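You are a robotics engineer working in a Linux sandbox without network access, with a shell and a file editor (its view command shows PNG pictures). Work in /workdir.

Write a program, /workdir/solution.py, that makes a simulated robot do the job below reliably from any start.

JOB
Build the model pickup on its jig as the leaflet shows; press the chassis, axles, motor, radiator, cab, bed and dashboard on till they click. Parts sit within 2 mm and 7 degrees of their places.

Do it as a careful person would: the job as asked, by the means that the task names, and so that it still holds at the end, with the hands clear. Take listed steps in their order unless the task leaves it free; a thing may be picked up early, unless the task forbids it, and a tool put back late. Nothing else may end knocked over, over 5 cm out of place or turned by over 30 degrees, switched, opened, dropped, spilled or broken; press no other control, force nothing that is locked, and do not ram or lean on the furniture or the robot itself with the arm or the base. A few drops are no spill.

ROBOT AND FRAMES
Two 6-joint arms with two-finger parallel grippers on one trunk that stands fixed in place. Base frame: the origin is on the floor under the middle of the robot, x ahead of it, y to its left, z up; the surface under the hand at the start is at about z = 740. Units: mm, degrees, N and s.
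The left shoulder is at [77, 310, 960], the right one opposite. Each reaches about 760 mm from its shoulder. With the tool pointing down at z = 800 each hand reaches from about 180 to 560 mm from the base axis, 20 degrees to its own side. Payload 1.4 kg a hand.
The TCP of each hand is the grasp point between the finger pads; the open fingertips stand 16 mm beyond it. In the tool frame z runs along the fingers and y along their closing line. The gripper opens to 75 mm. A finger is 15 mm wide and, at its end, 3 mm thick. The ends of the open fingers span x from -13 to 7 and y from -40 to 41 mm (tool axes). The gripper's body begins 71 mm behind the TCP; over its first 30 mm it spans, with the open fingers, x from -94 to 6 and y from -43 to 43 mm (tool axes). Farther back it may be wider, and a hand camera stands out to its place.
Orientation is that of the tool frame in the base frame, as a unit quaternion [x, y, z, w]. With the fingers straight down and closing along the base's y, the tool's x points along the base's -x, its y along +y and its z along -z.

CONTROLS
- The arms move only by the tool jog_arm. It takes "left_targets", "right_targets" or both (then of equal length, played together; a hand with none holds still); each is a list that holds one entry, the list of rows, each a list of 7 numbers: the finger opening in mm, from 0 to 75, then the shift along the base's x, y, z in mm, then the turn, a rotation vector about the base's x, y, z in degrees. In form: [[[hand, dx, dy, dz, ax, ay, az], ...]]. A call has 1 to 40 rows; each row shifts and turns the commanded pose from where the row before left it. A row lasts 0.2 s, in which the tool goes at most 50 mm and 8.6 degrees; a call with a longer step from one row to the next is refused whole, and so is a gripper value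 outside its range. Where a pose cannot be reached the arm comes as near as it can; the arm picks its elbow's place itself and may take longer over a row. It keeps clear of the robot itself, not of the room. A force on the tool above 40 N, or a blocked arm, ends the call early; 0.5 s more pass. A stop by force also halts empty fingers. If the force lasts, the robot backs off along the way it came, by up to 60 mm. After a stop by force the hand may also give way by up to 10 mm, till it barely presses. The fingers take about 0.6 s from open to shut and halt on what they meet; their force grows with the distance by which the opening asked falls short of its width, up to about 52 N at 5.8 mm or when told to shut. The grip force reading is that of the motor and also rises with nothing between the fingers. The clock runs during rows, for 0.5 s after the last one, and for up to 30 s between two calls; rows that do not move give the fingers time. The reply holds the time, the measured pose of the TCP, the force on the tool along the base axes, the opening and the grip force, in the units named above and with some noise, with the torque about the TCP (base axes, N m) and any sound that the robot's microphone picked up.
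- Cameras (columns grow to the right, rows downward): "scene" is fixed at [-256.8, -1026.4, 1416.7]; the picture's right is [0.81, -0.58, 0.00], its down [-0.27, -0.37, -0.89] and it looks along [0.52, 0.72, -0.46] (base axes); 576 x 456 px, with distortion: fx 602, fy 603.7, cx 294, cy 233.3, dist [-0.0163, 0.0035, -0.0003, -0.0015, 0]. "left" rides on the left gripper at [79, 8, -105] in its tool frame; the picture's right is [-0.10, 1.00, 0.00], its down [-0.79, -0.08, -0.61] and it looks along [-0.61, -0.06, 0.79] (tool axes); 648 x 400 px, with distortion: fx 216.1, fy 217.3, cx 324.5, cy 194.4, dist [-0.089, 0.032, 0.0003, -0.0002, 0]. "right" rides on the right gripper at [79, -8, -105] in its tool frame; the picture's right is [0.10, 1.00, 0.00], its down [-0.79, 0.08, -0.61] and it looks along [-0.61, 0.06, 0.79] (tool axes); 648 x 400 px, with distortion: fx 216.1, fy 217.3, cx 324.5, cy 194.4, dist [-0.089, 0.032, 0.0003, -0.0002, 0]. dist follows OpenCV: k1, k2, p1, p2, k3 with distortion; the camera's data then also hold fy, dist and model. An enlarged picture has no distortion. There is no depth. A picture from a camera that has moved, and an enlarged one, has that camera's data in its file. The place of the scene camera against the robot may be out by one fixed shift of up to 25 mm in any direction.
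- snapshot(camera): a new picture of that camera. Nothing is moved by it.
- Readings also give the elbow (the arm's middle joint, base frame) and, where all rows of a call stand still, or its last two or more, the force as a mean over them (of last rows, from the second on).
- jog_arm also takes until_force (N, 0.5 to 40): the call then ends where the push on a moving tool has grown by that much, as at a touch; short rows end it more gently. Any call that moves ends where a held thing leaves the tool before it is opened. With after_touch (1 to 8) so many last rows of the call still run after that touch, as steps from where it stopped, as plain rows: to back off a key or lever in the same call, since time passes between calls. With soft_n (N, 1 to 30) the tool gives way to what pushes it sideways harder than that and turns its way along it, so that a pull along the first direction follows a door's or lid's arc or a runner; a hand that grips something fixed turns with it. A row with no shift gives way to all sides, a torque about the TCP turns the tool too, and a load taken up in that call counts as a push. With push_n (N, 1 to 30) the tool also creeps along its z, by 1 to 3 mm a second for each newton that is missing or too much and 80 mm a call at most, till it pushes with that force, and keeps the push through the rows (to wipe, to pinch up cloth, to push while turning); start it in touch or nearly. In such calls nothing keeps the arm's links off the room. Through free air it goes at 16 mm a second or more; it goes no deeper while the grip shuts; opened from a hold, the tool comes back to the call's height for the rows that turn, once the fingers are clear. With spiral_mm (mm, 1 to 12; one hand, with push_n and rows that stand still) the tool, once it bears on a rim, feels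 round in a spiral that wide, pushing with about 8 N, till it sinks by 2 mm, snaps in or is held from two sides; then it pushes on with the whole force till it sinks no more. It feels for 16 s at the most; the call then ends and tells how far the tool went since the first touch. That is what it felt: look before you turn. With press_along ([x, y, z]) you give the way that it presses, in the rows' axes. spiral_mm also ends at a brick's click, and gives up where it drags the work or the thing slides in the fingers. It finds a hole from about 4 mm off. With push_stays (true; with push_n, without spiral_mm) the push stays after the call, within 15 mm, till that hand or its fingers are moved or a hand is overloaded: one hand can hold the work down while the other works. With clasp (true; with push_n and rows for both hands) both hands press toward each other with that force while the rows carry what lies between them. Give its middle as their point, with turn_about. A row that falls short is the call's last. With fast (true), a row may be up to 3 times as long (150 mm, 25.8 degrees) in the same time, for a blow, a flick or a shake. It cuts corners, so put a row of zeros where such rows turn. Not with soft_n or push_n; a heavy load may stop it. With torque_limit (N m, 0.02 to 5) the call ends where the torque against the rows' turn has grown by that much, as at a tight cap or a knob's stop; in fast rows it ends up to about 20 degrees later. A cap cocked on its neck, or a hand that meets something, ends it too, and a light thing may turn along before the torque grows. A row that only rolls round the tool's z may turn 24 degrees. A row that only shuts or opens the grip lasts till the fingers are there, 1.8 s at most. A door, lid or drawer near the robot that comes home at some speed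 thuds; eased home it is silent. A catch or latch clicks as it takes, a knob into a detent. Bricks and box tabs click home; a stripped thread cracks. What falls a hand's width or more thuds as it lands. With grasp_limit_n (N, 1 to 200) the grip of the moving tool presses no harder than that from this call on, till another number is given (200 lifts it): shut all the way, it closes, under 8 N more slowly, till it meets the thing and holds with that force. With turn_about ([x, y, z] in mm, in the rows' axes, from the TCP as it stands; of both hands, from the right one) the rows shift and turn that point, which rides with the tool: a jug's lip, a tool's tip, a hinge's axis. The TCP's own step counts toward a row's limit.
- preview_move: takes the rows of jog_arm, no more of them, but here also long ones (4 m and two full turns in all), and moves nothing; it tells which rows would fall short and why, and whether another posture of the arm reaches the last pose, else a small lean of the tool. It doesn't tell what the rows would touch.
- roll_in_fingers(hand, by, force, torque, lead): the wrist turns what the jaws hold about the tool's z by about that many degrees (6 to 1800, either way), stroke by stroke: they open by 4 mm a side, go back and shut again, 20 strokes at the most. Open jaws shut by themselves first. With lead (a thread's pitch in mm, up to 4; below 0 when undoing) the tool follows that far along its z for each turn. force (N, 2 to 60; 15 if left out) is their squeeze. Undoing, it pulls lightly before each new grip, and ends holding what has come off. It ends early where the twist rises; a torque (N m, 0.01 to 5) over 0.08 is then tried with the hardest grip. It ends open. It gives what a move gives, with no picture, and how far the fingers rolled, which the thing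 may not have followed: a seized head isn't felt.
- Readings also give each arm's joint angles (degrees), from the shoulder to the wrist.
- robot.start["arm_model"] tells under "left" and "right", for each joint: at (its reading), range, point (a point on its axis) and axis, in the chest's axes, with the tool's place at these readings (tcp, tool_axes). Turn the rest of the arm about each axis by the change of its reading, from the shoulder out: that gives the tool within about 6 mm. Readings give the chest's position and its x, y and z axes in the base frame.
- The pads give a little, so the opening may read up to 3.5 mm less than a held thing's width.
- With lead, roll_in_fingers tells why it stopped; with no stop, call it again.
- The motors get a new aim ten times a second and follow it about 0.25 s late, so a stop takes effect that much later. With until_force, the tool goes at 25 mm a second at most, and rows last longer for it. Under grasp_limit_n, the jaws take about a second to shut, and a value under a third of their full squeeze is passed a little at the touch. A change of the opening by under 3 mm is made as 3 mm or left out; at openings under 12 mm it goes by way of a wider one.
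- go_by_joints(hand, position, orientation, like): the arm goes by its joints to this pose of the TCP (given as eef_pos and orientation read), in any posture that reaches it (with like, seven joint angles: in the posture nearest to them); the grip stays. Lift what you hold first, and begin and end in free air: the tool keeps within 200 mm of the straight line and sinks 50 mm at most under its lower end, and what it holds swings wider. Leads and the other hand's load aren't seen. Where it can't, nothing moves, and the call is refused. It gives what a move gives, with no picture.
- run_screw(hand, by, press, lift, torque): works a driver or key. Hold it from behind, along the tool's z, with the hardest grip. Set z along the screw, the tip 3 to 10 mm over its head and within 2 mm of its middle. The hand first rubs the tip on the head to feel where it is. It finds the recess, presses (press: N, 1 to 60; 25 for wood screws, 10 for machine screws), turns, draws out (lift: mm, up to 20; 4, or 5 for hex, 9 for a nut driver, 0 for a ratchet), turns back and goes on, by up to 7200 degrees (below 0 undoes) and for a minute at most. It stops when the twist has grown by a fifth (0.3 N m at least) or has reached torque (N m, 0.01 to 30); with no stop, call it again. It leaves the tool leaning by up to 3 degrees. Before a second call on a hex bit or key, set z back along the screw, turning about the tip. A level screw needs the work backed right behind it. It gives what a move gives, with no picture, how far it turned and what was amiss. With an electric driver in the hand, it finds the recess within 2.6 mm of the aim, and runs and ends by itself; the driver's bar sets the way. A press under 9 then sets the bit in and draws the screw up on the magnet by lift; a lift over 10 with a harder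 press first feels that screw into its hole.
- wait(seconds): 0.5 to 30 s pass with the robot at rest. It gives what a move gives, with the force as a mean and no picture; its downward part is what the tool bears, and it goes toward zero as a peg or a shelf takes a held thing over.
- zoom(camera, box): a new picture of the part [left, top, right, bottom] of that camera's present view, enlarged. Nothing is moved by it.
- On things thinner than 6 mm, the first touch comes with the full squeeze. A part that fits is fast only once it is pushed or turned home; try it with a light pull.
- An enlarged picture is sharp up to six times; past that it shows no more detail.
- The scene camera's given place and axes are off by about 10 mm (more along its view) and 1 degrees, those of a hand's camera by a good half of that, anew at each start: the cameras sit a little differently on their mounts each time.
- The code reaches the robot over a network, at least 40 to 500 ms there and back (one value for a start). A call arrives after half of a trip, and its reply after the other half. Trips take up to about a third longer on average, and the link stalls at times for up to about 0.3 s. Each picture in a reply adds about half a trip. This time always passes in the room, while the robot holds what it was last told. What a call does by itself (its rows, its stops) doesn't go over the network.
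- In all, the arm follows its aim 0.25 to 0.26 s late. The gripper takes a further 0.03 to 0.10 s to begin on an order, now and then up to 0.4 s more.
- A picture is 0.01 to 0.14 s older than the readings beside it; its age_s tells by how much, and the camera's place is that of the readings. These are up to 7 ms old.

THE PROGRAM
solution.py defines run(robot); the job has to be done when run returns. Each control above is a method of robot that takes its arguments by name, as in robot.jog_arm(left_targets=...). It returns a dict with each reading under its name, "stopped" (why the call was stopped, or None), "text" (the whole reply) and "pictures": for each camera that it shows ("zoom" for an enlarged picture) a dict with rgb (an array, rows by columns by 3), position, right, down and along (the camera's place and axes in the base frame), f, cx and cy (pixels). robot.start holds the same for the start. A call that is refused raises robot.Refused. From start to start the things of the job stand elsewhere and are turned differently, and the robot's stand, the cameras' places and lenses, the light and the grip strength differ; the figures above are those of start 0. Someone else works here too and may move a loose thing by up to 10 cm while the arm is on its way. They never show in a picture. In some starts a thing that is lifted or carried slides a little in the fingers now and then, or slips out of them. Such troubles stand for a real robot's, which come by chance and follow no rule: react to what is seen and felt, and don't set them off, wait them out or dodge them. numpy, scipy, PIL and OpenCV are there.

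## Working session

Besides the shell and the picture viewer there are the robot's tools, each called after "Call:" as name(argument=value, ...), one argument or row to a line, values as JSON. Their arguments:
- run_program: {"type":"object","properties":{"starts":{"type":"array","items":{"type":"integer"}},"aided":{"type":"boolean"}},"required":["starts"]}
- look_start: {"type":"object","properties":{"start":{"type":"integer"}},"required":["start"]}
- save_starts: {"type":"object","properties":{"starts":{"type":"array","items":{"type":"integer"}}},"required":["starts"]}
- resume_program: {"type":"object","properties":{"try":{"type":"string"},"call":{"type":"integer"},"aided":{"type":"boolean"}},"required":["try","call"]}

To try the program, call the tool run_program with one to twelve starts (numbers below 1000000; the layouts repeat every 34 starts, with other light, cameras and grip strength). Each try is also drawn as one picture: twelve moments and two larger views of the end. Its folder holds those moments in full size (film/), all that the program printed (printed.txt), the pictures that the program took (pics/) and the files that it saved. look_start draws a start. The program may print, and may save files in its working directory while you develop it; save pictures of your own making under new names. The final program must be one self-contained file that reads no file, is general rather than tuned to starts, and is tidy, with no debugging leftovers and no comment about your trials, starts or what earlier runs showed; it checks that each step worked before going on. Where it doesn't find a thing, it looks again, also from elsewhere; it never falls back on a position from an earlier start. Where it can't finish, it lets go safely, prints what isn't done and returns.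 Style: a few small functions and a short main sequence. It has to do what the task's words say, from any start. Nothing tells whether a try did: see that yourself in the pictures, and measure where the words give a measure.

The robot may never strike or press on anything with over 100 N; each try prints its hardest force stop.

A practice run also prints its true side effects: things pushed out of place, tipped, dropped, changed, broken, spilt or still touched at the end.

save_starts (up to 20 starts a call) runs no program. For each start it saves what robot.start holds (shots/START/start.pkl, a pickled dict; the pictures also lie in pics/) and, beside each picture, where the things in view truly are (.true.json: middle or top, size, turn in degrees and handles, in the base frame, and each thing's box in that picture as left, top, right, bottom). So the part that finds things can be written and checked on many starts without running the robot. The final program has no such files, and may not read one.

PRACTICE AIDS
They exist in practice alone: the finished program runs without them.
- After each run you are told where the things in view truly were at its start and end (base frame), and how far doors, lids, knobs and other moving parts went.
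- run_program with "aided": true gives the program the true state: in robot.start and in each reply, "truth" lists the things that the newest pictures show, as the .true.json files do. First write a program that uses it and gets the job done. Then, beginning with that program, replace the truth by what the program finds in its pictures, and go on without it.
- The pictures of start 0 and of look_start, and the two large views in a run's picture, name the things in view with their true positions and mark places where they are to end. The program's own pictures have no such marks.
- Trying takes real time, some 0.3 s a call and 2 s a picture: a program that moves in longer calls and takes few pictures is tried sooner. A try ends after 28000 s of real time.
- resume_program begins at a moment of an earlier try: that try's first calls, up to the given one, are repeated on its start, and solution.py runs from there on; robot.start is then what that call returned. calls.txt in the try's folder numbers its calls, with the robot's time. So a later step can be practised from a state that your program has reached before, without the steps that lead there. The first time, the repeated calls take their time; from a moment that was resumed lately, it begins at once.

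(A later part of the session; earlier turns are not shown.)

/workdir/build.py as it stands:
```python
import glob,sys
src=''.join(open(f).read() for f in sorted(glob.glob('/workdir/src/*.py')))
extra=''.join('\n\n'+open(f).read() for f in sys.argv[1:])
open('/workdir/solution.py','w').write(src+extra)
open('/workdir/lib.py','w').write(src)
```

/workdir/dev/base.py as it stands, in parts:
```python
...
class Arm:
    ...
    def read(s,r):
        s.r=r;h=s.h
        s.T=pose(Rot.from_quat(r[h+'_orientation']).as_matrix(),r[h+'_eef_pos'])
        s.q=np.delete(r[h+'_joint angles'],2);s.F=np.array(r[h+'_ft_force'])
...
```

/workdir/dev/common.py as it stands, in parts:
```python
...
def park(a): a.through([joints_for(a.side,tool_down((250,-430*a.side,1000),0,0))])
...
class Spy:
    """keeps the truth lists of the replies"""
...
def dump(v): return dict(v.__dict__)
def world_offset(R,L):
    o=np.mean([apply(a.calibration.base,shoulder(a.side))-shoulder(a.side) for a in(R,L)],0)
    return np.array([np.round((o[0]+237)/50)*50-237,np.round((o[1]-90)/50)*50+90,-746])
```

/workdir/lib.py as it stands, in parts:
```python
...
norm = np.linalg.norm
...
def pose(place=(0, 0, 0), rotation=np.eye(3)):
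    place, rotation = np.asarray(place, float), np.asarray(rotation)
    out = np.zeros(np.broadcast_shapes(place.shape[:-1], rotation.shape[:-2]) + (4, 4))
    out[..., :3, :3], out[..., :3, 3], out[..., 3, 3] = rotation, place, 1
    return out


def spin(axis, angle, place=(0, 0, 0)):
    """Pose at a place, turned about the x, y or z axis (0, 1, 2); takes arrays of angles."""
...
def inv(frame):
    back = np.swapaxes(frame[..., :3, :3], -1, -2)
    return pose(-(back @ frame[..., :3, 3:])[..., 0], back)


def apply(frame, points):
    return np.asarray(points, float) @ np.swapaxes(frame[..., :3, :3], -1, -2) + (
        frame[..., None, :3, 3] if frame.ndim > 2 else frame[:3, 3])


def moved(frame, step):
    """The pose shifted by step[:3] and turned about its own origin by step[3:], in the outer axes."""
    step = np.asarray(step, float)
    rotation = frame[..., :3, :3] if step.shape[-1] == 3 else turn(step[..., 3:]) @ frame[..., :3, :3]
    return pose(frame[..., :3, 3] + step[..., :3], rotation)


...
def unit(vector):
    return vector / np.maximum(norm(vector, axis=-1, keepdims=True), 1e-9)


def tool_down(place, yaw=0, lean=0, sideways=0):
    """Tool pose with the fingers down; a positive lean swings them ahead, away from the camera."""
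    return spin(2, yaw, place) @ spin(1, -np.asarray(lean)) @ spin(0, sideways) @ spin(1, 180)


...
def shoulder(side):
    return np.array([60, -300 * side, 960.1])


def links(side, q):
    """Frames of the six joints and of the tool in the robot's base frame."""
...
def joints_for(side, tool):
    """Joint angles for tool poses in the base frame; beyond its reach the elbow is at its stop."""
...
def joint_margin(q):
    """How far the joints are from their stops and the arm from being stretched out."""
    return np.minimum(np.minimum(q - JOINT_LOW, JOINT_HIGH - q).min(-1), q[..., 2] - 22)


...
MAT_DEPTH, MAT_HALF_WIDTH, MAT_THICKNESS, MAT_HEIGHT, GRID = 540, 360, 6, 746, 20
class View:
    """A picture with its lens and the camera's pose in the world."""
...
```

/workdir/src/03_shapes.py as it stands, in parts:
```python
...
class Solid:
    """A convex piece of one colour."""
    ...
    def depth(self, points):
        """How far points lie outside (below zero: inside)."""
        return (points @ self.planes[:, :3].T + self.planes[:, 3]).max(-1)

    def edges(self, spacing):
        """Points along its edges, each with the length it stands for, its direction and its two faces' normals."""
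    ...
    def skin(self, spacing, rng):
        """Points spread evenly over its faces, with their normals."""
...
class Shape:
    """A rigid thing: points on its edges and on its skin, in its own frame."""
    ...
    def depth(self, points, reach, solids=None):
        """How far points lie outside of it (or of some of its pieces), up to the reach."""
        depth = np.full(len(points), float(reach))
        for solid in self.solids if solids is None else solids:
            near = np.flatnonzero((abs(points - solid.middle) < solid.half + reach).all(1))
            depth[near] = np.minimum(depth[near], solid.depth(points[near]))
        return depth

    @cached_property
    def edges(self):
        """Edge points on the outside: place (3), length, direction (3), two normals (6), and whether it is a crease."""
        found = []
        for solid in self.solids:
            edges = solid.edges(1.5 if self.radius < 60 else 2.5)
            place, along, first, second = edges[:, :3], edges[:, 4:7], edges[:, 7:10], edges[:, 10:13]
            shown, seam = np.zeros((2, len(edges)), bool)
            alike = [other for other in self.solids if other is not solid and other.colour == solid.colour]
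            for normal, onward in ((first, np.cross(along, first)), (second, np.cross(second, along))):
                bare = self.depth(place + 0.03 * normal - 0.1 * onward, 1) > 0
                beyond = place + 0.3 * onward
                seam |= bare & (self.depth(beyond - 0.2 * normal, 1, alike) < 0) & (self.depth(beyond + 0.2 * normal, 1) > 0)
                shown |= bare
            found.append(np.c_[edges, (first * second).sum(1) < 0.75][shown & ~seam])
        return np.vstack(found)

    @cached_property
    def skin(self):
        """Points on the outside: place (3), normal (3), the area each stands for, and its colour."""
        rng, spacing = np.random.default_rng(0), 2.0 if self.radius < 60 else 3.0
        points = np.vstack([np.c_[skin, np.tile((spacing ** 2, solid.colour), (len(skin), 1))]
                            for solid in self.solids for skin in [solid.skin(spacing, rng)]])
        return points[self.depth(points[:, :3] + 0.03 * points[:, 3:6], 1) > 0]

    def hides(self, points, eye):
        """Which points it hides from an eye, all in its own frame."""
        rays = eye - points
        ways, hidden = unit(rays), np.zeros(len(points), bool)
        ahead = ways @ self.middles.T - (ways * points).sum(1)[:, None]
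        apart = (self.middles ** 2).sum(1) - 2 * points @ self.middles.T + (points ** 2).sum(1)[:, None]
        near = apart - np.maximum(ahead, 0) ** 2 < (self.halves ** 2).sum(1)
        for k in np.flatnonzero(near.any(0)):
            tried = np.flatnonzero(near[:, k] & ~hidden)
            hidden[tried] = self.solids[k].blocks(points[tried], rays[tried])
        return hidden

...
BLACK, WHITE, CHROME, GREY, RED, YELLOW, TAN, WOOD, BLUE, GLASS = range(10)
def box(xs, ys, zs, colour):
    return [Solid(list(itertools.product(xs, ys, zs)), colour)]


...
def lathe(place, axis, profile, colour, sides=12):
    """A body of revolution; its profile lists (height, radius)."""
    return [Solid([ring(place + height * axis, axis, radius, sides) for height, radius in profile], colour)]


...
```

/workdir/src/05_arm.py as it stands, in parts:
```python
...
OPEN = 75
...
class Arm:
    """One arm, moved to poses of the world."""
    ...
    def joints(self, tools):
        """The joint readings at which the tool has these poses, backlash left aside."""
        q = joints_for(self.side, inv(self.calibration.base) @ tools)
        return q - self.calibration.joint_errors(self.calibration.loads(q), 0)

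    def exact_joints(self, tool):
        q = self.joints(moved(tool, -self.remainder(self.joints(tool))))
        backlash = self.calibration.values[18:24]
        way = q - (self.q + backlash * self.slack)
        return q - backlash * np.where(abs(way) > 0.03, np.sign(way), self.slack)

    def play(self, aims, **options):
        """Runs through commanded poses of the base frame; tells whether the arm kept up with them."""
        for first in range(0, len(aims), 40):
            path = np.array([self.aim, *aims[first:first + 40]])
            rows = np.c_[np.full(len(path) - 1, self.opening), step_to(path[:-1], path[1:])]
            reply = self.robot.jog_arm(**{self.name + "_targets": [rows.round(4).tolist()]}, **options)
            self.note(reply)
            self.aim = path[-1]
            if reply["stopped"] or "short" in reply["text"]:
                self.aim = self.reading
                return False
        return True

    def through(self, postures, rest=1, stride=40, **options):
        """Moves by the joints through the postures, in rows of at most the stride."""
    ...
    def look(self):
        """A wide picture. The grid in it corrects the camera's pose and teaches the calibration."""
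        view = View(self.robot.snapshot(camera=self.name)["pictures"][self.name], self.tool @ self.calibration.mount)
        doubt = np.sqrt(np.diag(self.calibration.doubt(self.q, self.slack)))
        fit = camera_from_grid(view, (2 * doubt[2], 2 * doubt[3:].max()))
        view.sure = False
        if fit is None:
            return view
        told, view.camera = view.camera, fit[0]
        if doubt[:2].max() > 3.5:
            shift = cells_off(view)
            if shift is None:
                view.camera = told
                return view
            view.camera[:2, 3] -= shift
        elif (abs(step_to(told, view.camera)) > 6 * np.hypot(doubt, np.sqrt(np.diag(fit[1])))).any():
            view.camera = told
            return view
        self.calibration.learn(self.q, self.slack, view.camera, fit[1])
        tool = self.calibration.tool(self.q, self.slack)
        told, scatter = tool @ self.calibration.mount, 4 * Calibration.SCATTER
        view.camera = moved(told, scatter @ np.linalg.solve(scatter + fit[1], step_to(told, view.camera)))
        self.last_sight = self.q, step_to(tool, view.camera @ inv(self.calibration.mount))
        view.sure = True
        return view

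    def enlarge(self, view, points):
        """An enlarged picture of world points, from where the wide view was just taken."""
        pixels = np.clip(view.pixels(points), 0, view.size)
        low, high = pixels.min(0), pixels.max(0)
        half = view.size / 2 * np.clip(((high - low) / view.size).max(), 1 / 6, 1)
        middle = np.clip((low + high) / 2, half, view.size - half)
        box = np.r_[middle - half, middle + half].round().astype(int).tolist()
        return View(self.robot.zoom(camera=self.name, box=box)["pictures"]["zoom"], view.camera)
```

View /workdir/m.png

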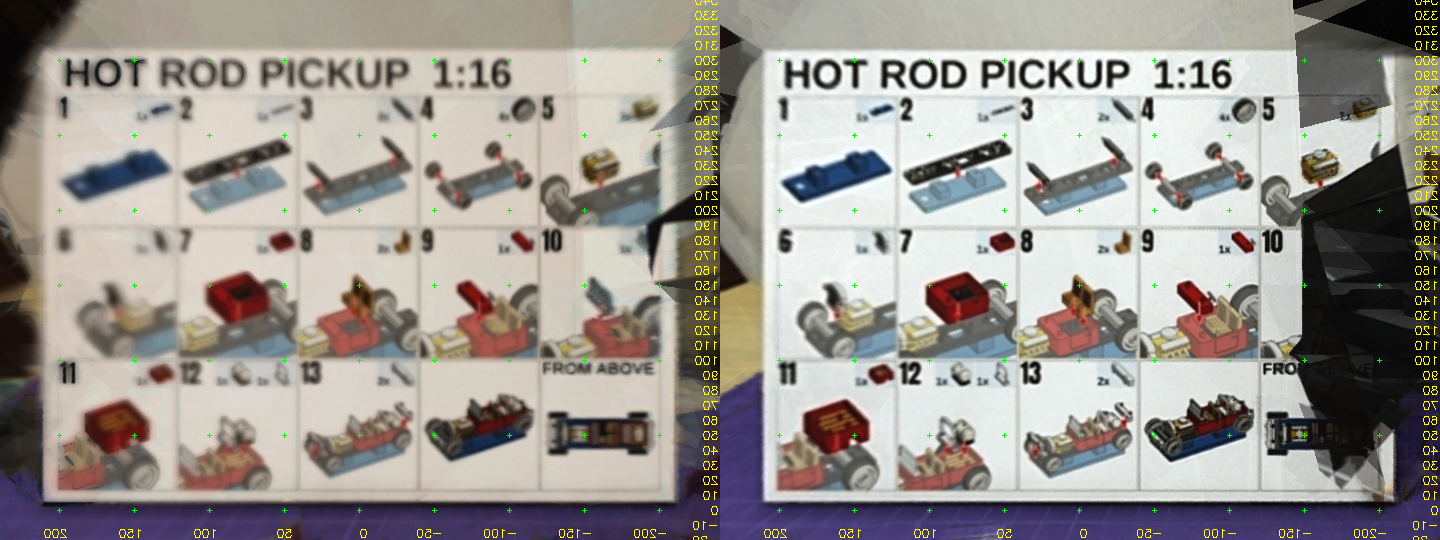

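```bash
cd /workdir
python - <<'E'
import re
s=open('/workdir/src/04_parts.py').read()
s+='''

def leaflet_shape():
    return Shape([Solid(apply(spin(1, 30), box((0, 3), (-210, 210), (6, 307), WHITE)[0].corners), WHITE)])


@lru_cache(None)
def hand_shape(gap):
    """The hand in the tool's frame. A finger's sections are: z, its back in x, and its inner and outer face in y."""
    sections = [(16, -5, 0, 2.6), (-13, -31, 0, 8), (-35, -60, 1.8, 17), (-50, -95, 3, 25), (-72, -97, 3, 26)]
    fingers = [Solid([(x, side * (gap / 2 + y), z) for z, back, *ys in pair for x in (back, 6) for y in ys], BLACK)
               for side in (1, -1) for pair in zip(sections, sections[1:])]
    return Shape(fingers, box((-98, 8), (-47, 47), (-92, -62), BLACK), box((-89, -10), (-33, 33), (-168, -92), BLACK),
                 box((-10, 108), (-24, 24), (-139, -112), BLACK), lathe((-44, 0, 0), Z, [(-215, 50), (-168, 50)], BLACK, 8))
'''
open('/workdir/src/04_parts.py','w').write(s)
E
cat > src/08_bench.py <<'E'


# ---------------------------------------------------------------- the bench and the room on it

@dataclass(eq=False)
class Thing:
    kind: Kind
    pose: np.ndarray
    loose: bool = True

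    @property
    def middle(self):
        return apply(self.pose, self.kind.shape.middle)

    def outside(self, points, reach):
        return self.kind.shape.depth(apply(inv(self.pose), points), reach)


def ground(points):
    """Height of the mat or the table under points."""
    on_mat = (abs(points[..., 0] - MAT_DEPTH / 2) < MAT_DEPTH / 2 + 3) & (abs(points[..., 1]) < MAT_HALF_WIDTH + 3)
    return np.where(on_mat, 0.0, -MAT_THICKNESS)


def room_in(shape, frame, points, reach):
    """How near the points come to a shape, up to the reach."""
    local = apply(inv(frame), points)
    near = ((local > shape.corners.min(0) - reach) & (local < shape.corners.max(0) + reach)).all(1)
    return shape.depth(local[near], reach).min(initial=reach)


def room_below(corners, frames):
    points = apply(frames, corners)
    return (points[..., 2] - ground(points)).min(-1)


def arm_balls(arm, q):
    """Middles of balls of 55 mm that cover the forearm."""
    frames = links(arm.side, q)
    elbow, wrist = (apply(arm.calibration.base, frames[k][..., :3, 3]) for k in (2, 3))
    return np.stack([wrist + share * (elbow - wrist) for share in (0, 0.25, 0.5)], -2)


def room_at_trunk(arm, tools):
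    """How near the hand comes to the shelf on which the arms stand."""
    points = apply(inv(arm.calibration.base) @ tools, hand_shape(50).outline)
    return np.maximum(points[..., 0] - 130, points[..., 2] - 900).min(-1)


class Bench:
    """What stands on the table."""

    def __init__(self):
        self.things, self.clutter = [], np.zeros((0, 3))

    def around(self, *but):
        return [(thing.kind.shape, thing.pose) for thing in self.things if thing not in but]

    def points(self, *but):
        return np.vstack([self.clutter, *(apply(frame, shape.cloud) for shape, frame in self.around(*but))])

    def room_on_way(self, arm, postures, points, load):
        """The least room of the arm and of its load, a (shape, pose in the tool's frame) pair, in these postures."""
        tools, least = arm.calibration.tool(postures, 0), 15.0
        for tool, balls in zip(tools, arm_balls(arm, postures)):
            for shape, frame in [(hand_shape(round(arm.gap)), tool)] + [(shape, tool @ held) for shape, held in load]:
                high = points[points[:, 2] > apply(frame, shape.outline)[:, 2].min() - least]
                least = min(least, room_in(shape, frame, high, least), room_below(shape.outline, frame))
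            high = points[points[:, 2] > balls[:, 2].min() - 70]
            least = min(least, norm(high[:, None] - balls, axis=2).min(initial=np.inf) - 55)
        return min(least, room_at_trunk(arm, tools).min())

    def travel(self, arm, tool, *but, load=()):
        """Moves an arm through free air to a pose, by the lowest way that leaves it room."""
        points, start, goal, ways = self.points(*but), arm.q, arm.exact_joints(tool), []
        needed = self.room_on_way(arm, np.array([start, goal]), points, load) - 1
        for height, inward in ((0, 0), (70, 0), (100, 0), (130, 0), (170, 0), (130, 50), (170, 100), (220, 150)):
            stops = [start, *(arm.raised(q, height, inward) for q in (start, goal)), goal]
            postures = np.vstack([np.linspace(a, b, int(abs(b - a).max() / 2.5) + 2) for a, b in zip(stops, stops[1:])])
            ways.append((self.room_on_way(arm, postures, points, load) if joint_margin(postures).min() > 0 else -99, stops))
            if ways[-1][0] >= needed:
                break
        stops = max(ways, key=lambda way: way[0])[1]
        return arm.through([q for last, q in zip(stops, stops[1:]) if abs(q - last).max() > 0.01], rest=2)

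    def vantages(self, arm, spots, distance):
        """Reachable tool poses in which the camera looks at one of the spots past the fingers."""
        angles = np.array(list(itertools.product(range(-165, 180, 15), range(-45, 60, 15), (-30, 0, 30))))
        tools = tool_down((0, 0, 0), *angles.T)
        cameras = tools @ arm.calibration.mount
        places = np.array(spots)[:, None] - apply(cameras, [distance * unit(np.array([0, -0.45, 1]))])[:, 0]
        tools = pose(places, tools[:, :3, :3]).reshape(-1, 4, 4)
        usable = (joint_margin(arm.joints(tools)) > 5) & (room_at_trunk(arm, tools) > 15)
        return tools[usable & (room_below(hand_shape(OPEN).outline, tools) > 30)]

    def go_and_look(self, arm, tools, spots, views, least_height=0):
        """Takes a picture from the one of the poses that adds most to what the views show of the spots."""
        cameras, spots = tools @ arm.calibration.mount, np.array(spots)
        worth, ways = worth_of_sight(cameras, spots)
        for view in views:
            known, known_ways = worth_of_sight(view.camera[None], spots)
            worth *= 1 - 0.95 * np.minimum(known, 1) * np.exp(5 * ((ways * known_ways).sum(-1) - 1))
        postures, points = arm.joints(tools), self.points()
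        worth = worth.mean(1) * (1 - abs(postures - arm.q).max(1) / 600)
        worth *= room_below(hand_shape(OPEN).outline, tools) > least_height
        for k in np.argsort(-worth)[:300]:
            if worth[k] > 0 and self.room_on_way(arm, postures[k:k + 1], points, ()) >= 15:
                self.travel(arm, tools[k])
                return arm.look()
        return None


def worth_of_sight(cameras, spots):
    """How well cameras see spots (steeply, from near by, and clear of the hand), and from which directions."""
    local, ways = apply(inv(cameras), spots), unit(cameras[:, None, :3, 3] - spots)
    x, y = np.moveaxis(local[..., :2] / np.maximum(local[..., 2:], 1), -1, 0)
    free = (abs(x) < 1.4) & (y > -0.85) & (y < np.where(abs(x) > 0.9, 0.8, -0.05))
    return free * np.clip((ways[..., 2] - 0.4) / 0.35, 0, 1) * 300 / np.maximum(norm(local, axis=-1), 250), ways
E
cat > src/07_kinds.py <<'E'


@dataclass(eq=False)
class Kind:
    name: str
    shape: Shape
E
python - <<'E'
s=open('/workdir/src/03_shapes.py').read()
s=s.replace('''    def hides(self, points, eye):''','''    @cached_property
    def cloud(self):
        """Points on the outside for checks of room; large things get fewer of them."""
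        return self.skin[::8, :3] if self.radius > 200 else np.r_[self.skin[:, :3], self.edges[self.edges[:, 13] > 0, :3]]

    @cached_property
    def outline(self):
        """The corners of its convex hull."""
        return self.corners[ConvexHull(self.corners).vertices]

    def hides(self, points, eye):''')
open('/workdir/src/03_shapes.py','w').write(s)
s=open('/workdir/src/05_arm.py').read()
s=s.replace('''    def play(self, aims, **options):''','''    def raised(self, q, height, inward):
        """The posture with the tool at least at a height, and drawn toward the shoulder."""
        tool = self.calibration.tool(q, 0)
        way = unit((apply(self.calibration.base, shoulder(self.side)) - tool[:3, 3]) * (1, 1, 0))
        step = inward * way + Z * max(0, height - tool[2, 3])
        return self.joints(moved(tool, step)) if step.any() else q

    def play(self, aims, **options):''')
s=s.replace('''        view.sure = False
        if fit is None:''','''        view.sure, view.hand = False, [(hand_shape(round(self.gap)), self.tool)]
        if fit is None:''')
s=s.replace('''        view.sure = True
''','''        view.sure, view.hand = True, [(hand_shape(round(self.gap)), self.tool)]
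''')
s=s.replace('''        return View(self.robot.zoom(camera=self.name, box=box)["pictures"]["zoom"], view.camera)''','''        close = View(self.robot.zoom(camera=self.name, box=box)["pictures"]["zoom"], view.camera)
        close.sure, close.hand = view.sure, view.hand
        return close''')
open('/workdir/src/05_arm.py','w').write(s)
E
cat > dev/x4.py <<'E'
def run(robot):
    robot=Spy(robot);R=Arm(robot,'right');L=Arm(robot,'left');log=[];B=Bench();t0=time.time()
    park(R);park(L);V=[]
    def rec(a,v,tag):
        d=dump(v);d['hand']=None;log.append(dict(tag=tag,wide=d,tool=v.hand[0][1],arm=a.name));V.append(v)
    for a in (R,L):
        for (x,y,z,yaw,lean,sw) in [(310,200,970,0,-5,0),(330,330,940,50,-5,0),(300,120,930,-50,-5,15),(380,200,920,0,15,-20),(350,80,900,100,0,0)]:
            s=a.side;a.through([joints_for(s,tool_down((x,-y*s,z),yaw*s,lean,sw*s))]);rec(a,a.look(),'first')
        park(a)
    B.things.append(Thing(Kind('leaflet',leaflet_shape()),pose((332,0,0)),False))
    spots=np.array([(x,y,10) for x in range(0,381,95) for y in range(-380,381,95) if x<330 or abs(y)>220],float)
    for a in (L,R):
        tools=B.vantages(a,spots[::2],270);print(len(tools),time.time()-t0)
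        for k in range(7):
            own=spots[spots[:,1]*a.side<50]
            v=B.go_and_look(a,tools,own,V,90);rec(a,v,'second');print(a.name,v.camera[:3,3],v.sure,a.q,a.reply['stopped'],time.time()-t0)
        B.travel(a,a.calibration.base@tool_down((250,-430*a.side,1000)))
    pickle.dump((log,robot.truth,world_offset(R,L),[a.calibration.values for a in (R,L)]),open('log.pkl','wb'))
E
python build.py dev/common.py dev/x4.py && python -c "import solution"
```

```text
(no output)
```

Call:
run_program(
  starts=[2],
  aided=true,
)

```text
start 2: the program ran to its end; ended at 106 s after 54 calls; force stops 0; side effects: none; picture: runs/011_start2/film.png
truly, at the start (base frame, mm): chrome truck bumper middle [531.0, 391.0, 751.0], turned -41.0 degrees; whitewall wheel middle [484.0, 311.0, 773.0], turned -90.0 degrees; whitewall wheel middle [530.0, 311.0, 773.0], turned -90.0 degrees; chrome truck bumper middle [429.0, 187.0, 754.0], turned -74.0 degrees; whitewall wheel middle [576.0, 311.0, 773.0], turned -90.0 degrees; whitewall wheel middle [622.0, 311.0, 773.0], turned -90.0 degrees; tan bucket seat middle [375.0, -108.0, 763.0], turned -178.0 degrees; tan bucket seat middle [695.0, -246.0, 763.0], turned 78.0 degrees; chrome windshield middle [423.0, -240.0, 761.0], turned -90.0 degrees; chrome roll bar middle [321.0, -156.0, 763.0], turned 5.0 degrees; white fuel tank middle [653.0, -333.0, 760.0], turned 140.0 degrees; black chassis middle [454.0, 6.0, 754.0], turned -90.0 degrees; gray axle middle [407.0, 68.0, 751.0], turned -178.0 degrees; gray axle middle [702.0, 262.0, 751.0], turned -94.0 degrees; yellow truck motor middle [332.0, 51.0, 764.0], turned -175.0 degrees; chrome radiator shell middle [553.0, 132.0, 753.0],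 turned -79.0 degrees
truly, at the end (base frame, mm): chrome truck bumper middle [531.0, 391.0, 751.0], turned -41.0 degrees; whitewall wheel middle [484.0, 311.0, 773.0], turned -90.0 degrees; whitewall wheel middle [530.0, 311.0, 773.0], turned -90.0 degrees; chrome truck bumper middle [429.0, 187.0, 754.0], turned -74.0 degrees; whitewall wheel middle [576.0, 311.0, 773.0], turned -90.0 degrees; whitewall wheel middle [622.0, 311.0, 773.0], turned -90.0 degrees; tan bucket seat middle [375.0, -108.0, 763.0], turned -178.0 degrees; tan bucket seat middle [695.0, -246.0, 763.0], turned 78.0 degrees; chrome windshield middle [423.0, -240.0, 761.0], turned -90.0 degrees; chrome roll bar middle [321.0, -156.0, 763.0], turned 5.0 degrees; white fuel tank middle [653.0, -333.0, 760.0], turned 140.0 degrees; black chassis middle [454.0, 6.0, 754.0], turned -90.0 degrees; gray axle middle [407.0, 68.0, 751.0], turned -178.0 degrees; gray axle middle [702.0, 262.0, 751.0], turned -94.0 degrees; yellow truck motor middle [332.0, 51.0, 764.0], turned -175.0 degrees; chrome radiator shell middle [553.0, 132.0, 753.0], turned -79.0 degrees
1702 14.018871068954468
left [238.19 347.46 271.55] True [-22.    53.52  56.43  66.34  60.9  100.69] None 15.596599340438843
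left [256.31 163.94 270.59] True [ -1.62  58.2   48.4   66.87  60.48 107.03] None 16.537389278411865
left [119.45  82.18 243.62] True [ 14.61  47.55  50.94  78.66 103.84  76.13] None 17.67368197441101
left [102.35 477.54 244.68] True [-14.04  45.5   54.49  73.51  77.61 -55.97] None 19.03821086883545
left [251.2  215.28 269.52] True [ 22.95  56.94  50.5   69.37 118.96 -95.94] None 20.35948634147644
left [ 63.66 327.83 204.45] True [  2.22  23.28  94.89  40.09  70.04 -36.96] None 21.586097478866577
left [277.39  46.28 243.86] True [  32.24   50.93   55.54   46.67   75.62 -111.84] None 22.942583799362183
1733 24.090031385421753
right [ 237.2  -350.1   269.52] True [-20.01  49.77  65.41  57.04  62.7  105.26] None 25.573586463928223
right [117.81 -82.66 242.68] True [ 17.42  47.3   52.66  74.47 105.86  81.45] None 26.765525341033936
right [ 132.42 -493.29  246.58] True [-10.48  42.25  60.65  70.09  78.   -65.24] None 28.1454336643219
right [ 280.31 -269.88  214.34] True [  12.24   37.97   78.61   41.7    63.85 -109.15] None 29.370795726776123
right [ 252.06 -217.2   270.48] True [ 25.82  53.73  57.63  62.84 120.95 -90.81] None 30.40247654914856
right [  65.54 -325.72  204.53] True [  7.5   20.94  99.28  33.06  73.66 -29.53] None 31.78250288963318
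right [178.4  -98.21 181.21] True [ 32.58  30.42  92.38  36.51  52.85 -98.26] None 33.068767786026
```

```bash
cd /workdir && df -h . | tail -1 && du -sh runs && python - <<'E'
s=open('dev/x4.py').read()
s=s.replace("log.append(dict(tag=tag,wide=d,tool=v.hand[0][1],arm=a.name));V.append(v)","""log.append(dict(tag=tag,wide=d,tool=v.hand[0][1],arm=a.name));V.append(v)
        if tag=='second': log[-1]['zs']=[dump(View(robot.zoom(camera=a.name,box=b)['pictures']['zoom'],v.camera)) for b in([0,0,324,200],[324,0,648,200])]""")
s=s.replace(";print(len(tools),time.time()-t0)","").replace(";print(a.name,v.camera[:3,3],v.sure,a.q,a.reply['stopped'],time.time()-t0)","")
open('dev/x4.py','w').write(s)
E
python build.py dev/common.py dev/x4.py && python -c "import solution"
```

```text
/dev/vda        252G  2.9G   79G   4% /
1.1G	runs
```

Call:
run_program(
  starts=[0,3,4,5,6,7,8,10,15,18],
  aided=true,
)

```text
start 0: the program ran to its end; ended at 122 s after 82 calls; force stops 0; side effects: none; picture: runs/012_start0/film.png
truly, at the start (base frame, mm): chrome truck bumper middle [252.0, 267.0, 754.0], turned 123.0 degrees; whitewall wheel middle [384.0, 211.0, 773.0], turned -90.0 degrees; whitewall wheel middle [430.0, 211.0, 773.0], turned -90.0 degrees; chrome truck bumper middle [351.0, 58.0, 754.0], turned -95.0 degrees; whitewall wheel middle [476.0, 211.0, 773.0], turned -90.0 degrees; whitewall wheel middle [522.0, 211.0, 773.0], turned -90.0 degrees; tan bucket seat middle [250.0, -171.0, 763.0], turned 83.0 degrees; tan bucket seat middle [225.0, -242.0, 761.0], turned 5.0 degrees; chrome windshield middle [392.0, -349.0, 761.0], turned -52.0 degrees; chrome roll bar middle [419.0, -437.0, 769.0], turned 158.0 degrees; white fuel tank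 middle [340.0, -468.0, 756.0], turned 118.0 degrees; black chassis middle [323.0, -90.0, 754.0], turned -90.0 degrees; gray axle middle [438.0, 101.0, 751.0], turned 175.0 degrees; gray axle middle [615.0, 180.0, 751.0], turned -95.0 degrees; yellow truck motor middle [272.0, 164.0, 765.0], turned -49.0 degrees; chrome radiator shell middle [248.0, -68.0, 753.0], turned -120.0 degrees
truly, at the end (base frame, mm): chrome truck bumper middle [252.0, 267.0, 754.0], turned 123.0 degrees; whitewall wheel middle [384.0, 211.0, 773.0], turned -90.0 degrees; whitewall wheel middle [430.0, 211.0, 773.0], turned -90.0 degrees; chrome truck bumper middle [351.0, 58.0, 754.0], turned -95.0 degrees; whitewall wheel middle [476.0, 211.0, 773.0], turned -90.0 degrees; whitewall wheel middle [522.0, 211.0, 773.0], turned -90.0 degrees; tan bucket seat middle [250.0, -171.0, 763.0], turned 83.0 degrees; tan bucket seat middle [225.0, -242.0, 761.0], turned 5.0 degrees; chrome windshield middle [392.0, -349.0, 761.0], turned -52.0 degrees; chrome roll bar middle [419.0, -437.0, 769.0], turned 158.0 degrees; white fuel tank middle [340.0, -468.0, 756.0], turned 118.0 degrees; black chassis middle [323.0, -90.0, 754.0], turned -90.0 degrees; gray axle middle [438.0, 101.0, 751.0], turned 175.0 degrees; gray axle middle [615.0, 180.0, 751.0], turned -95.0 degrees; yellow truck motor middle [272.0, 164.0, 765.0], turned -49.0 degrees; chrome radiator shell middle [248.0, -68.0, 753.0], turned -120.0 degrees

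start 3: the program ran to its end; ended at 98 s after 82 calls; force stops 0; side effects: none; picture: runs/012_start3/film.png
truly, at the start (base frame, mm): chrome truck bumper middle [327.0, 228.0, 754.0], turned -76.0 degrees; whitewall wheel middle [434.0, 211.0, 773.0], turned -90.0 degrees; whitewall wheel middle [480.0, 211.0, 773.0], turned -90.0 degrees; chrome truck bumper middle [336.0, 148.0, 754.0], turned -112.0 degrees; whitewall wheel middle [526.0, 211.0, 773.0], turned -90.0 degrees; whitewall wheel middle [572.0, 211.0, 773.0], turned -90.0 degrees; tan bucket seat middle [478.0, -353.0, 763.0], turned -17.0 degrees; tan bucket seat middle [430.0, -196.0, 763.0], turned 121.0 degrees; chrome windshield middle [346.0, -266.0, 761.0], turned -108.0 degrees; chrome roll bar middle [541.0, -418.0, 769.0], turned -3.0 degrees; white fuel tank middle [629.0, -398.0, 760.0], turned 100.0 degrees; black chassis middle [290.0, -42.0, 754.0], turned -90.0 degrees; gray axle middle [604.0, 157.0, 751.0], turned -89.0 degrees; gray axle middle [572.0, 9.0, 751.0], turned 2.0 degrees; yellow truck motor middle [395.0, -127.0, 765.0], turned -103.0 degrees; chrome radiator shell middle [390.0, 13.0, 753.0], turned -25.0 degrees
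truly, at the end (base frame, mm): chrome truck bumper middle [327.0, 228.0, 754.0], turned -76.0 degrees; whitewall wheel middle [434.0, 211.0, 773.0], turned -90.0 degrees; whitewall wheel middle [480.0, 211.0, 773.0], turned -90.0 degrees; chrome truck bumper middle [336.0, 148.0, 754.0], turned -112.0 degrees; whitewall wheel middle [526.0, 211.0, 773.0], turned -90.0 degrees; whitewall wheel middle [572.0, 211.0, 773.0], turned -90.0 degrees; tan bucket seat middle [478.0, -353.0, 763.0], turned -17.0 degrees; tan bucket seat middle [430.0, -196.0, 763.0], turned 121.0 degrees; chrome windshield middle [346.0, -266.0, 761.0], turned -108.0 degrees; chrome roll bar middle [541.0, -418.0, 769.0], turned -3.0 degrees; white fuel tank middle [629.0, -398.0, 760.0], turned 100.0 degrees; black chassis middle [290.0, -42.0, 754.0], turned -90.0 degrees; gray axle middle [604.0, 157.0, 751.0], turned -89.0 degrees; gray axle middle [572.0, 9.0, 751.0], turned 2.0 degrees; yellow truck motor middle [395.0, -127.0, 765.0], turned -103.0 degrees; chrome radiator shell middle [390.0, 13.0, 753.0], turned -25.0 degrees

start 4: the program ran to its end; ended at 121 s after 82 calls; force stops 0; side effects: none; picture: runs/012_start4/film.png
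truly, at the start (base frame, mm): chrome truck bumper middle [264.0, 122.0, 748.0], turned 0.0 degrees; whitewall wheel middle [434.0, 211.0, 773.0], turned -90.0 degrees; whitewall wheel middle [480.0, 211.0, 773.0], turned -90.0 degrees; chrome truck bumper middle [433.0, 60.0, 754.0], turned -11.0 degrees; whitewall wheel middle [526.0, 211.0, 773.0], turned -90.0 degrees; whitewall wheel middle [572.0, 211.0, 773.0], turned -90.0 degrees; tan bucket seat middle [291.0, -63.0, 763.0], turned -129.0 degrees; tan bucket seat middle [357.0, -246.0, 763.0], turned 84.0 degrees; chrome windshield middle [453.0, -278.0, 761.0], turned -161.0 degrees; chrome roll bar middle [470.0, -470.0, 763.0], turned -127.0 degrees; white fuel tank middle [337.0, -463.0, 754.0], turned -79.0 degrees; black chassis middle [373.0, -90.0, 754.0], turned -90.0 degrees; gray axle middle [543.0, 85.0, 751.0], turned -90.0 degrees; gray axle middle [321.0, 57.0, 751.0], turned -88.0 degrees; yellow truck motor middle [451.0, 143.0, 765.0], turned -23.0 degrees; chrome radiator shell middle [365.0, 94.0, 753.0], turned -71.0 degrees
truly, at the end (base frame, mm): chrome truck bumper middle [264.0, 122.0, 748.0], turned 0.0 degrees; whitewall wheel middle [434.0, 211.0, 773.0], turned -90.0 degrees; whitewall wheel middle [480.0, 211.0, 773.0], turned -90.0 degrees; chrome truck bumper middle [433.0, 60.0, 754.0], turned -11.0 degrees; whitewall wheel middle [526.0, 211.0, 773.0], turned -90.0 degrees; whitewall wheel middle [572.0, 211.0, 773.0], turned -90.0 degrees; tan bucket seat middle [291.0, -63.0, 763.0], turned -129.0 degrees; tan bucket seat middle [357.0, -246.0, 763.0], turned 84.0 degrees; chrome windshield middle [453.0, -278.0, 761.0], turned -161.0 degrees; chrome roll bar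 middle [470.0, -470.0, 763.0], turned -127.0 degrees; white fuel tank middle [337.0, -463.0, 754.0], turned -79.0 degrees; black chassis middle [373.0, -90.0, 754.0], turned -90.0 degrees; gray axle middle [543.0, 85.0, 751.0], turned -90.0 degrees; gray axle middle [321.0, 57.0, 751.0], turned -88.0 degrees; yellow truck motor middle [451.0, 143.0, 765.0], turned -23.0 degrees; chrome radiator shell middle [365.0, 94.0, 753.0], turned -71.0 degrees

start 5: the program ran to its end; ended at 96 s after 82 calls; force stops 0; side effects: none; picture: runs/012_start5/film.png
truly, at the start (base frame, mm): chrome truck bumper middle [297.0, 220.0, 754.0], turned -94.0 degrees; whitewall wheel middle [434.0, 211.0, 773.0], turned -90.0 degrees; whitewall wheel middle [480.0, 211.0, 773.0], turned -90.0 degrees; chrome truck bumper middle [303.0, 21.0, 754.0], turned -119.0 degrees; whitewall wheel middle [526.0, 211.0, 773.0], turned -90.0 degrees; whitewall wheel middle [572.0, 211.0, 773.0], turned -90.0 degrees; tan bucket seat middle [590.0, -180.0, 763.0], turned -88.0 degrees; tan bucket seat middle [434.0, -347.0, 763.0], turned -39.0 degrees; chrome windshield middle [289.0, -294.0, 761.0], turned 158.0 degrees; chrome roll bar middle [304.0, -434.0, 769.0], turned -2.0 degrees; white fuel tank middle [307.0, -372.0, 760.0], turned -105.0 degrees; black chassis middle [416.0, -121.0, 754.0], turned 85.0 degrees; gray axle middle [579.0, -40.0, 751.0], turned -168.0 degrees; gray axle middle [319.0, 142.0, 751.0], turned 89.0 degrees; yellow truck motor middle [559.0, 111.0, 765.0], turned 162.0 degrees; chrome radiator shell middle [370.0, 105.0, 753.0], turned 115.0 degrees
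truly, at the end (base frame, mm): chrome truck bumper middle [297.0, 220.0, 754.0], turned -94.0 degrees; whitewall wheel middle [434.0, 211.0, 773.0], turned -90.0 degrees; whitewall wheel middle [480.0, 211.0, 773.0], turned -90.0 degrees; chrome truck bumper middle [303.0, 21.0, 754.0], turned -119.0 degrees; whitewall wheel middle [526.0, 211.0, 773.0], turned -90.0 degrees; whitewall wheel middle [572.0, 211.0, 773.0], turned -90.0 degrees; tan bucket seat middle [590.0, -180.0, 763.0], turned -88.0 degrees; tan bucket seat middle [434.0, -347.0, 763.0], turned -39.0 degrees; chrome windshield middle [289.0, -294.0, 761.0], turned 158.0 degrees; chrome roll bar middle [304.0, -434.0, 769.0], turned -2.0 degrees; white fuel tank middle [307.0, -372.0, 760.0], turned -105.0 degrees; black chassis middle [416.0, -121.0, 754.0], turned 85.0 degrees; gray axle middle [579.0, -40.0, 751.0], turned -168.0 degrees; gray axle middle [319.0, 142.0, 751.0], turned 89.0 degrees; yellow truck motor middle [559.0, 111.0, 765.0], turned 162.0 degrees; chrome radiator shell middle [370.0, 105.0, 753.0], turned 115.0 degrees

start 6: the program ran to its end; ended at 143 s after 82 calls; force stops 0; side effects: none; picture: runs/012_start6/film.png
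truly, at the start (base frame, mm): chrome truck bumper middle [252.0, 392.0, 754.0], turned -173.0 degrees; whitewall wheel middle [384.0, 361.0, 773.0], turned -90.0 degrees; whitewall wheel middle [430.0, 361.0, 773.0], turned -90.0 degrees; chrome truck bumper middle [296.0, 330.0, 754.0], turned -90.0 degrees; whitewall wheel middle [476.0, 361.0, 773.0], turned -90.0 degrees; whitewall wheel middle [522.0, 361.0, 773.0], turned -90.0 degrees; tan bucket seat middle [375.0, 173.0, 763.0], turned -101.0 degrees; tan bucket seat middle [545.0, 126.0, 763.0], turned 114.0 degrees; chrome windshield middle [383.0, 70.0, 761.0], turned -30.0 degrees; chrome roll bar middle [453.0, -244.0, 769.0], turned 17.0 degrees; white fuel tank middle [598.0, -222.0, 760.0], turned -17.0 degrees; black chassis middle [323.0, 60.0, 754.0], turned -90.0 degrees; gray axle middle [505.0, 222.0, 751.0], turned -134.0 degrees; gray axle middle [393.0, 244.0, 751.0], turned -41.0 degrees; yellow truck motor middle [264.0, 173.0, 765.0], turned -86.0 degrees; chrome radiator shell middle [228.0, 79.0, 751.0], turned -162.0 degrees
truly, at the end (base frame, mm): chrome truck bumper middle [252.0, 392.0, 754.0], turned -173.0 degrees; whitewall wheel middle [384.0, 361.0, 773.0], turned -90.0 degrees; whitewall wheel middle [430.0, 361.0, 773.0], turned -90.0 degrees; chrome truck bumper middle [296.0, 330.0, 754.0], turned -90.0 degrees; whitewall wheel middle [476.0, 361.0, 773.0], turned -90.0 degrees; whitewall wheel middle [522.0, 361.0, 773.0], turned -90.0 degrees; tan bucket seat middle [375.0, 173.0, 763.0], turned -101.0 degrees; tan bucket seat middle [545.0, 126.0, 763.0], turned 114.0 degrees; chrome windshield middle [383.0, 70.0, 761.0], turned -30.0 degrees; chrome roll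 bar middle [453.0, -244.0, 769.0], turned 17.0 degrees; white fuel tank middle [598.0, -222.0, 760.0], turned -17.0 degrees; black chassis middle [323.0, 60.0, 754.0], turned -90.0 degrees; gray axle middle [505.0, 222.0, 751.0], turned -134.0 degrees; gray axle middle [393.0, 244.0, 751.0], turned -41.0 degrees; yellow truck motor middle [264.0, 173.0, 765.0], turned -86.0 degrees; chrome radiator shell middle [228.0, 79.0, 751.0], turned -162.0 degrees

start 7: the program ran to its end; ended at 138 s after 82 calls; force stops 0; side effects: none; picture: runs/012_start7/film.png
truly, at the start (base frame, mm): chrome truck bumper middle [325.0, 237.0, 751.0], turned 12.0 degrees; whitewall wheel middle [484.0, 261.0, 773.0], turned -90.0 degrees; whitewall wheel middle [530.0, 261.0, 773.0], turned -90.0 degrees; chrome truck bumper middle [350.0, 35.0, 754.0], turned 164.0 degrees; whitewall wheel middle [576.0, 261.0, 773.0], turned -90.0 degrees; whitewall wheel middle [622.0, 261.0, 773.0], turned -90.0 degrees; tan bucket seat middle [494.0, 1.0, 763.0], turned 91.0 degrees; tan bucket seat middle [588.0, -227.0, 763.0], turned -50.0 degrees; chrome windshield middle [309.0, -182.0, 743.0], turned -11.0 degrees; chrome roll bar middle [465.0, -343.0, 769.0], turned 151.0 degrees; white fuel tank middle [341.0, -362.0, 760.0], turned -34.0 degrees; black chassis middle [423.0, -40.0, 754.0], turned -90.0 degrees; gray axle middle [556.0, 121.0, 751.0], turned 85.0 degrees; gray axle middle [593.0, 199.0, 751.0], turned 105.0 degrees; yellow truck motor middle [478.0, 197.0, 765.0], turned 89.0 degrees; chrome radiator shell middle [434.0, 128.0, 753.0], turned -92.0 degrees
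truly, at the end (base frame, mm): chrome truck bumper middle [325.0, 237.0, 751.0], turned 12.0 degrees; whitewall wheel middle [484.0, 261.0, 773.0], turned -90.0 degrees; whitewall wheel middle [530.0, 261.0, 773.0], turned -90.0 degrees; chrome truck bumper middle [350.0, 35.0, 754.0], turned 164.0 degrees; whitewall wheel middle [576.0, 261.0, 773.0], turned -90.0 degrees; whitewall wheel middle [622.0, 261.0, 773.0], turned -90.0 degrees; tan bucket seat middle [494.0, 1.0, 763.0], turned 91.0 degrees; tan bucket seat middle [588.0, -227.0, 763.0], turned -50.0 degrees; chrome windshield middle [309.0, -182.0, 743.0], turned -11.0 degrees; chrome roll bar middle [465.0, -343.0, 769.0], turned 151.0 degrees; white fuel tank middle [341.0, -362.0, 760.0], turned -34.0 degrees; black chassis middle [423.0, -40.0, 754.0], turned -90.0 degrees; gray axle middle [556.0, 121.0, 751.0], turned 85.0 degrees; gray axle middle [593.0, 199.0, 751.0], turned 105.0 degrees; yellow truck motor middle [478.0, 197.0, 765.0], turned 89.0 degrees; chrome radiator shell middle [434.0, 128.0, 753.0], turned -92.0 degrees

start 8: the program ran to its end; ended at 112 s after 82 calls; force stops 0; side effects: none; picture: runs/012_start8/film.png
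truly, at the start (base frame, mm): chrome truck bumper middle [349.0, 362.0, 754.0], turned -130.0 degrees; whitewall wheel middle [434.0, 311.0, 773.0], turned -90.0 degrees; whitewall wheel middle [480.0, 311.0, 773.0], turned -90.0 degrees; chrome truck bumper middle [437.0, 112.0, 754.0], turned 12.0 degrees; whitewall wheel middle [526.0, 311.0, 773.0], turned -90.0 degrees; whitewall wheel middle [572.0, 311.0, 773.0], turned -90.0 degrees; tan bucket seat middle [260.0, -51.0, 752.0], turned -161.0 degrees; tan bucket seat middle [586.0, -34.0, 763.0], turned 53.0 degrees; chrome windshield middle [307.0, -238.0, 761.0], turned 57.0 degrees; chrome roll bar middle [630.0, -293.0, 769.0], turned 148.0 degrees; white fuel tank middle [513.0, -330.0, 760.0], turned -137.0 degrees; black chassis middle [373.0, 10.0, 754.0], turned -90.0 degrees; gray axle middle [582.0, 108.0, 751.0], turned 176.0 degrees; gray axle middle [516.0, 208.0, 751.0], turned 59.0 degrees; yellow truck motor middle [397.0, 213.0, 765.0], turned -157.0 degrees; chrome radiator shell middle [317.0, 181.0, 753.0], turned 119.0 degrees
truly, at the end (base frame, mm): chrome truck bumper middle [349.0, 362.0, 754.0], turned -130.0 degrees; whitewall wheel middle [434.0, 311.0, 773.0], turned -90.0 degrees; whitewall wheel middle [480.0, 311.0, 773.0], turned -90.0 degrees; chrome truck bumper middle [437.0, 112.0, 754.0], turned 12.0 degrees; whitewall wheel middle [526.0, 311.0, 773.0], turned -90.0 degrees; whitewall wheel middle [572.0, 311.0, 773.0], turned -90.0 degrees; tan bucket seat middle [260.0, -51.0, 752.0], turned -161.0 degrees; tan bucket seat middle [586.0, -34.0, 763.0], turned 53.0 degrees; chrome windshield middle [307.0, -238.0, 761.0], turned 57.0 degrees; chrome roll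 bar middle [630.0, -293.0, 769.0], turned 148.0 degrees; white fuel tank middle [513.0, -330.0, 760.0], turned -137.0 degrees; black chassis middle [373.0, 10.0, 754.0], turned -90.0 degrees; gray axle middle [582.0, 108.0, 751.0], turned 176.0 degrees; gray axle middle [516.0, 208.0, 751.0], turned 59.0 degrees; yellow truck motor middle [397.0, 213.0, 765.0], turned -157.0 degrees; chrome radiator shell middle [317.0, 181.0, 753.0], turned 119.0 degrees

start 10: the program ran to its end; ended at 114 s after 82 calls; force stops 0; side effects: none; picture: runs/012_start10/film.png
truly, at the start (base frame, mm): chrome truck bumper middle [374.0, 292.0, 752.0], turned 21.0 degrees; whitewall wheel middle [384.0, 211.0, 773.0], turned -90.0 degrees; whitewall wheel middle [430.0, 211.0, 773.0], turned -90.0 degrees; chrome truck bumper middle [272.0, 168.0, 754.0], turned -145.0 degrees; whitewall wheel middle [476.0, 211.0, 773.0], turned -90.0 degrees; whitewall wheel middle [522.0, 211.0, 773.0], turned -90.0 degrees; tan bucket seat middle [377.0, -57.0, 763.0], turned -83.0 degrees; tan bucket seat middle [374.0, -205.0, 763.0], turned -155.0 degrees; chrome windshield middle [277.0, -349.0, 761.0], turned 172.0 degrees; chrome roll bar middle [243.0, -379.0, 769.0], turned 169.0 degrees; white fuel tank middle [353.0, -418.0, 760.0], turned 40.0 degrees; black chassis middle [282.0, -40.0, 754.0], turned -90.0 degrees; gray axle middle [363.0, 140.0, 751.0], turned -74.0 degrees; gray axle middle [502.0, 94.0, 751.0], turned -141.0 degrees; yellow truck motor middle [394.0, 54.0, 765.0], turned 60.0 degrees; chrome radiator shell middle [542.0, -131.0, 753.0], turned -15.0 degrees
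truly, at the end (base frame, mm): chrome truck bumper middle [374.0, 292.0, 752.0], turned 21.0 degrees; whitewall wheel middle [384.0, 211.0, 773.0], turned -90.0 degrees; whitewall wheel middle [430.0, 211.0, 773.0], turned -90.0 degrees; chrome truck bumper middle [272.0, 168.0, 754.0], turned -145.0 degrees; whitewall wheel middle [476.0, 211.0, 773.0], turned -90.0 degrees; whitewall wheel middle [522.0, 211.0, 773.0], turned -90.0 degrees; tan bucket seat middle [377.0, -57.0, 763.0], turned -83.0 degrees; tan bucket seat middle [374.0, -205.0, 763.0], turned -155.0 degrees; chrome windshield middle [277.0, -349.0, 761.0], turned 172.0 degrees; chrome roll bar middle [243.0, -379.0, 769.0], turned 169.0 degrees; white fuel tank middle [353.0, -418.0, 760.0], turned 40.0 degrees; black chassis middle [282.0, -40.0, 754.0], turned -90.0 degrees; gray axle middle [363.0, 140.0, 751.0], turned -74.0 degrees; gray axle middle [502.0, 94.0, 751.0], turned -141.0 degrees; yellow truck motor middle [394.0, 54.0, 765.0], turned 60.0 degrees; chrome radiator shell middle [542.0, -131.0, 753.0], turned -15.0 degrees

start 15: the program ran to its end; ended at 103 s after 82 calls; force stops 0; side effects: none; picture: runs/012_start15/film.png
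truly, at the start (base frame, mm): chrome truck bumper middle [477.0, 388.0, 752.0], turned -37.0 degrees; whitewall wheel middle [334.0, 311.0, 773.0], turned -90.0 degrees; whitewall wheel middle [380.0, 311.0, 773.0], turned -90.0 degrees; chrome truck bumper middle [202.0, 145.0, 754.0], turned -97.0 degrees; whitewall wheel middle [426.0, 311.0, 773.0], turned -90.0 degrees; whitewall wheel middle [472.0, 311.0, 773.0], turned -90.0 degrees; tan bucket seat middle [466.0, 89.0, 763.0], turned 98.0 degrees; tan bucket seat middle [252.0, -187.0, 763.0], turned 48.0 degrees; chrome windshield middle [195.0, -73.0, 761.0], turned 84.0 degrees; chrome roll bar middle [212.0, -310.0, 769.0], turned -77.0 degrees; white fuel tank middle [531.0, -300.0, 760.0], turned -105.0 degrees; black chassis middle [273.0, 10.0, 754.0], turned -90.0 degrees; gray axle middle [430.0, 182.0, 751.0], turned 95.0 degrees; gray axle middle [443.0, 237.0, 751.0], turned -90.0 degrees; yellow truck motor middle [560.0, 270.0, 765.0], turned -71.0 degrees; chrome radiator shell middle [206.0, 252.0, 753.0], turned -56.0 degrees
truly, at the end (base frame, mm): chrome truck bumper middle [477.0, 388.0, 752.0], turned -37.0 degrees; whitewall wheel middle [334.0, 311.0, 773.0], turned -90.0 degrees; whitewall wheel middle [380.0, 311.0, 773.0], turned -90.0 degrees; chrome truck bumper middle [202.0, 145.0, 754.0], turned -97.0 degrees; whitewall wheel middle [426.0, 311.0, 773.0], turned -90.0 degrees; whitewall wheel middle [472.0, 311.0, 773.0], turned -90.0 degrees; tan bucket seat middle [466.0, 89.0, 763.0], turned 98.0 degrees; tan bucket seat middle [252.0, -187.0, 763.0], turned 48.0 degrees; chrome windshield middle [195.0, -73.0, 761.0], turned 84.0 degrees; chrome roll bar middle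 [212.0, -310.0, 769.0], turned -77.0 degrees; white fuel tank middle [531.0, -300.0, 760.0], turned -105.0 degrees; black chassis middle [273.0, 10.0, 754.0], turned -90.0 degrees; gray axle middle [430.0, 182.0, 751.0], turned 95.0 degrees; gray axle middle [443.0, 237.0, 751.0], turned -90.0 degrees; yellow truck motor middle [560.0, 270.0, 765.0], turned -71.0 degrees; chrome radiator shell middle [206.0, 252.0, 753.0], turned -56.0 degrees

start 18: the program ran to its end; ended at 128 s after 82 calls; force stops 0; side effects: none; picture: runs/012_start18/film.png
truly, at the start (base frame, mm): chrome truck bumper middle [421.0, 224.0, 753.0], turned 105.0 degrees; whitewall wheel middle [434.0, 161.0, 773.0], turned -90.0 degrees; whitewall wheel middle [480.0, 161.0, 773.0], turned -90.0 degrees; chrome truck bumper middle [337.0, 88.0, 754.0], turned -157.0 degrees; whitewall wheel middle [526.0, 161.0, 773.0], turned -90.0 degrees; whitewall wheel middle [572.0, 161.0, 773.0], turned -90.0 degrees; tan bucket seat middle [296.0, -337.0, 763.0], turned 126.0 degrees; tan bucket seat middle [304.0, -293.0, 763.0], turned 76.0 degrees; chrome windshield middle [440.0, -319.0, 761.0], turned 52.0 degrees; chrome roll bar middle [345.0, -467.0, 769.0], turned -43.0 degrees; white fuel tank middle [405.0, -494.0, 760.0], turned -119.0 degrees; black chassis middle [373.0, -140.0, 754.0], turned -90.0 degrees; gray axle middle [438.0, 37.0, 751.0], turned 47.0 degrees; gray axle middle [522.0, 66.0, 751.0], turned -14.0 degrees; yellow truck motor middle [292.0, -97.0, 765.0], turned 41.0 degrees; chrome radiator shell middle [356.0, 17.0, 753.0], turned -108.0 degrees
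truly, at the end (base frame, mm): chrome truck bumper middle [421.0, 224.0, 753.0], turned 105.0 degrees; whitewall wheel middle [434.0, 161.0, 773.0], turned -90.0 degrees; whitewall wheel middle [480.0, 161.0, 773.0], turned -90.0 degrees; chrome truck bumper middle [337.0, 88.0, 754.0], turned -157.0 degrees; whitewall wheel middle [526.0, 161.0, 773.0], turned -90.0 degrees; whitewall wheel middle [572.0, 161.0, 773.0], turned -90.0 degrees; tan bucket seat middle [296.0, -337.0, 763.0], turned 126.0 degrees; tan bucket seat middle [304.0, -293.0, 763.0], turned 76.0 degrees; chrome windshield middle [440.0, -319.0, 761.0], turned 52.0 degrees; chrome roll bar middle [345.0, -467.0, 769.0], turned -43.0 degrees; white fuel tank middle [405.0, -494.0, 760.0], turned -119.0 degrees; black chassis middle [373.0, -140.0, 754.0], turned -90.0 degrees; gray axle middle [438.0, 37.0, 751.0], turned 47.0 degrees; gray axle middle [522.0, 66.0, 751.0], turned -14.0 degrees; yellow truck motor middle [292.0, -97.0, 765.0], turned 41.0 degrees; chrome radiator shell middle [356.0, 17.0, 753.0], turned -108.0 degrees
```

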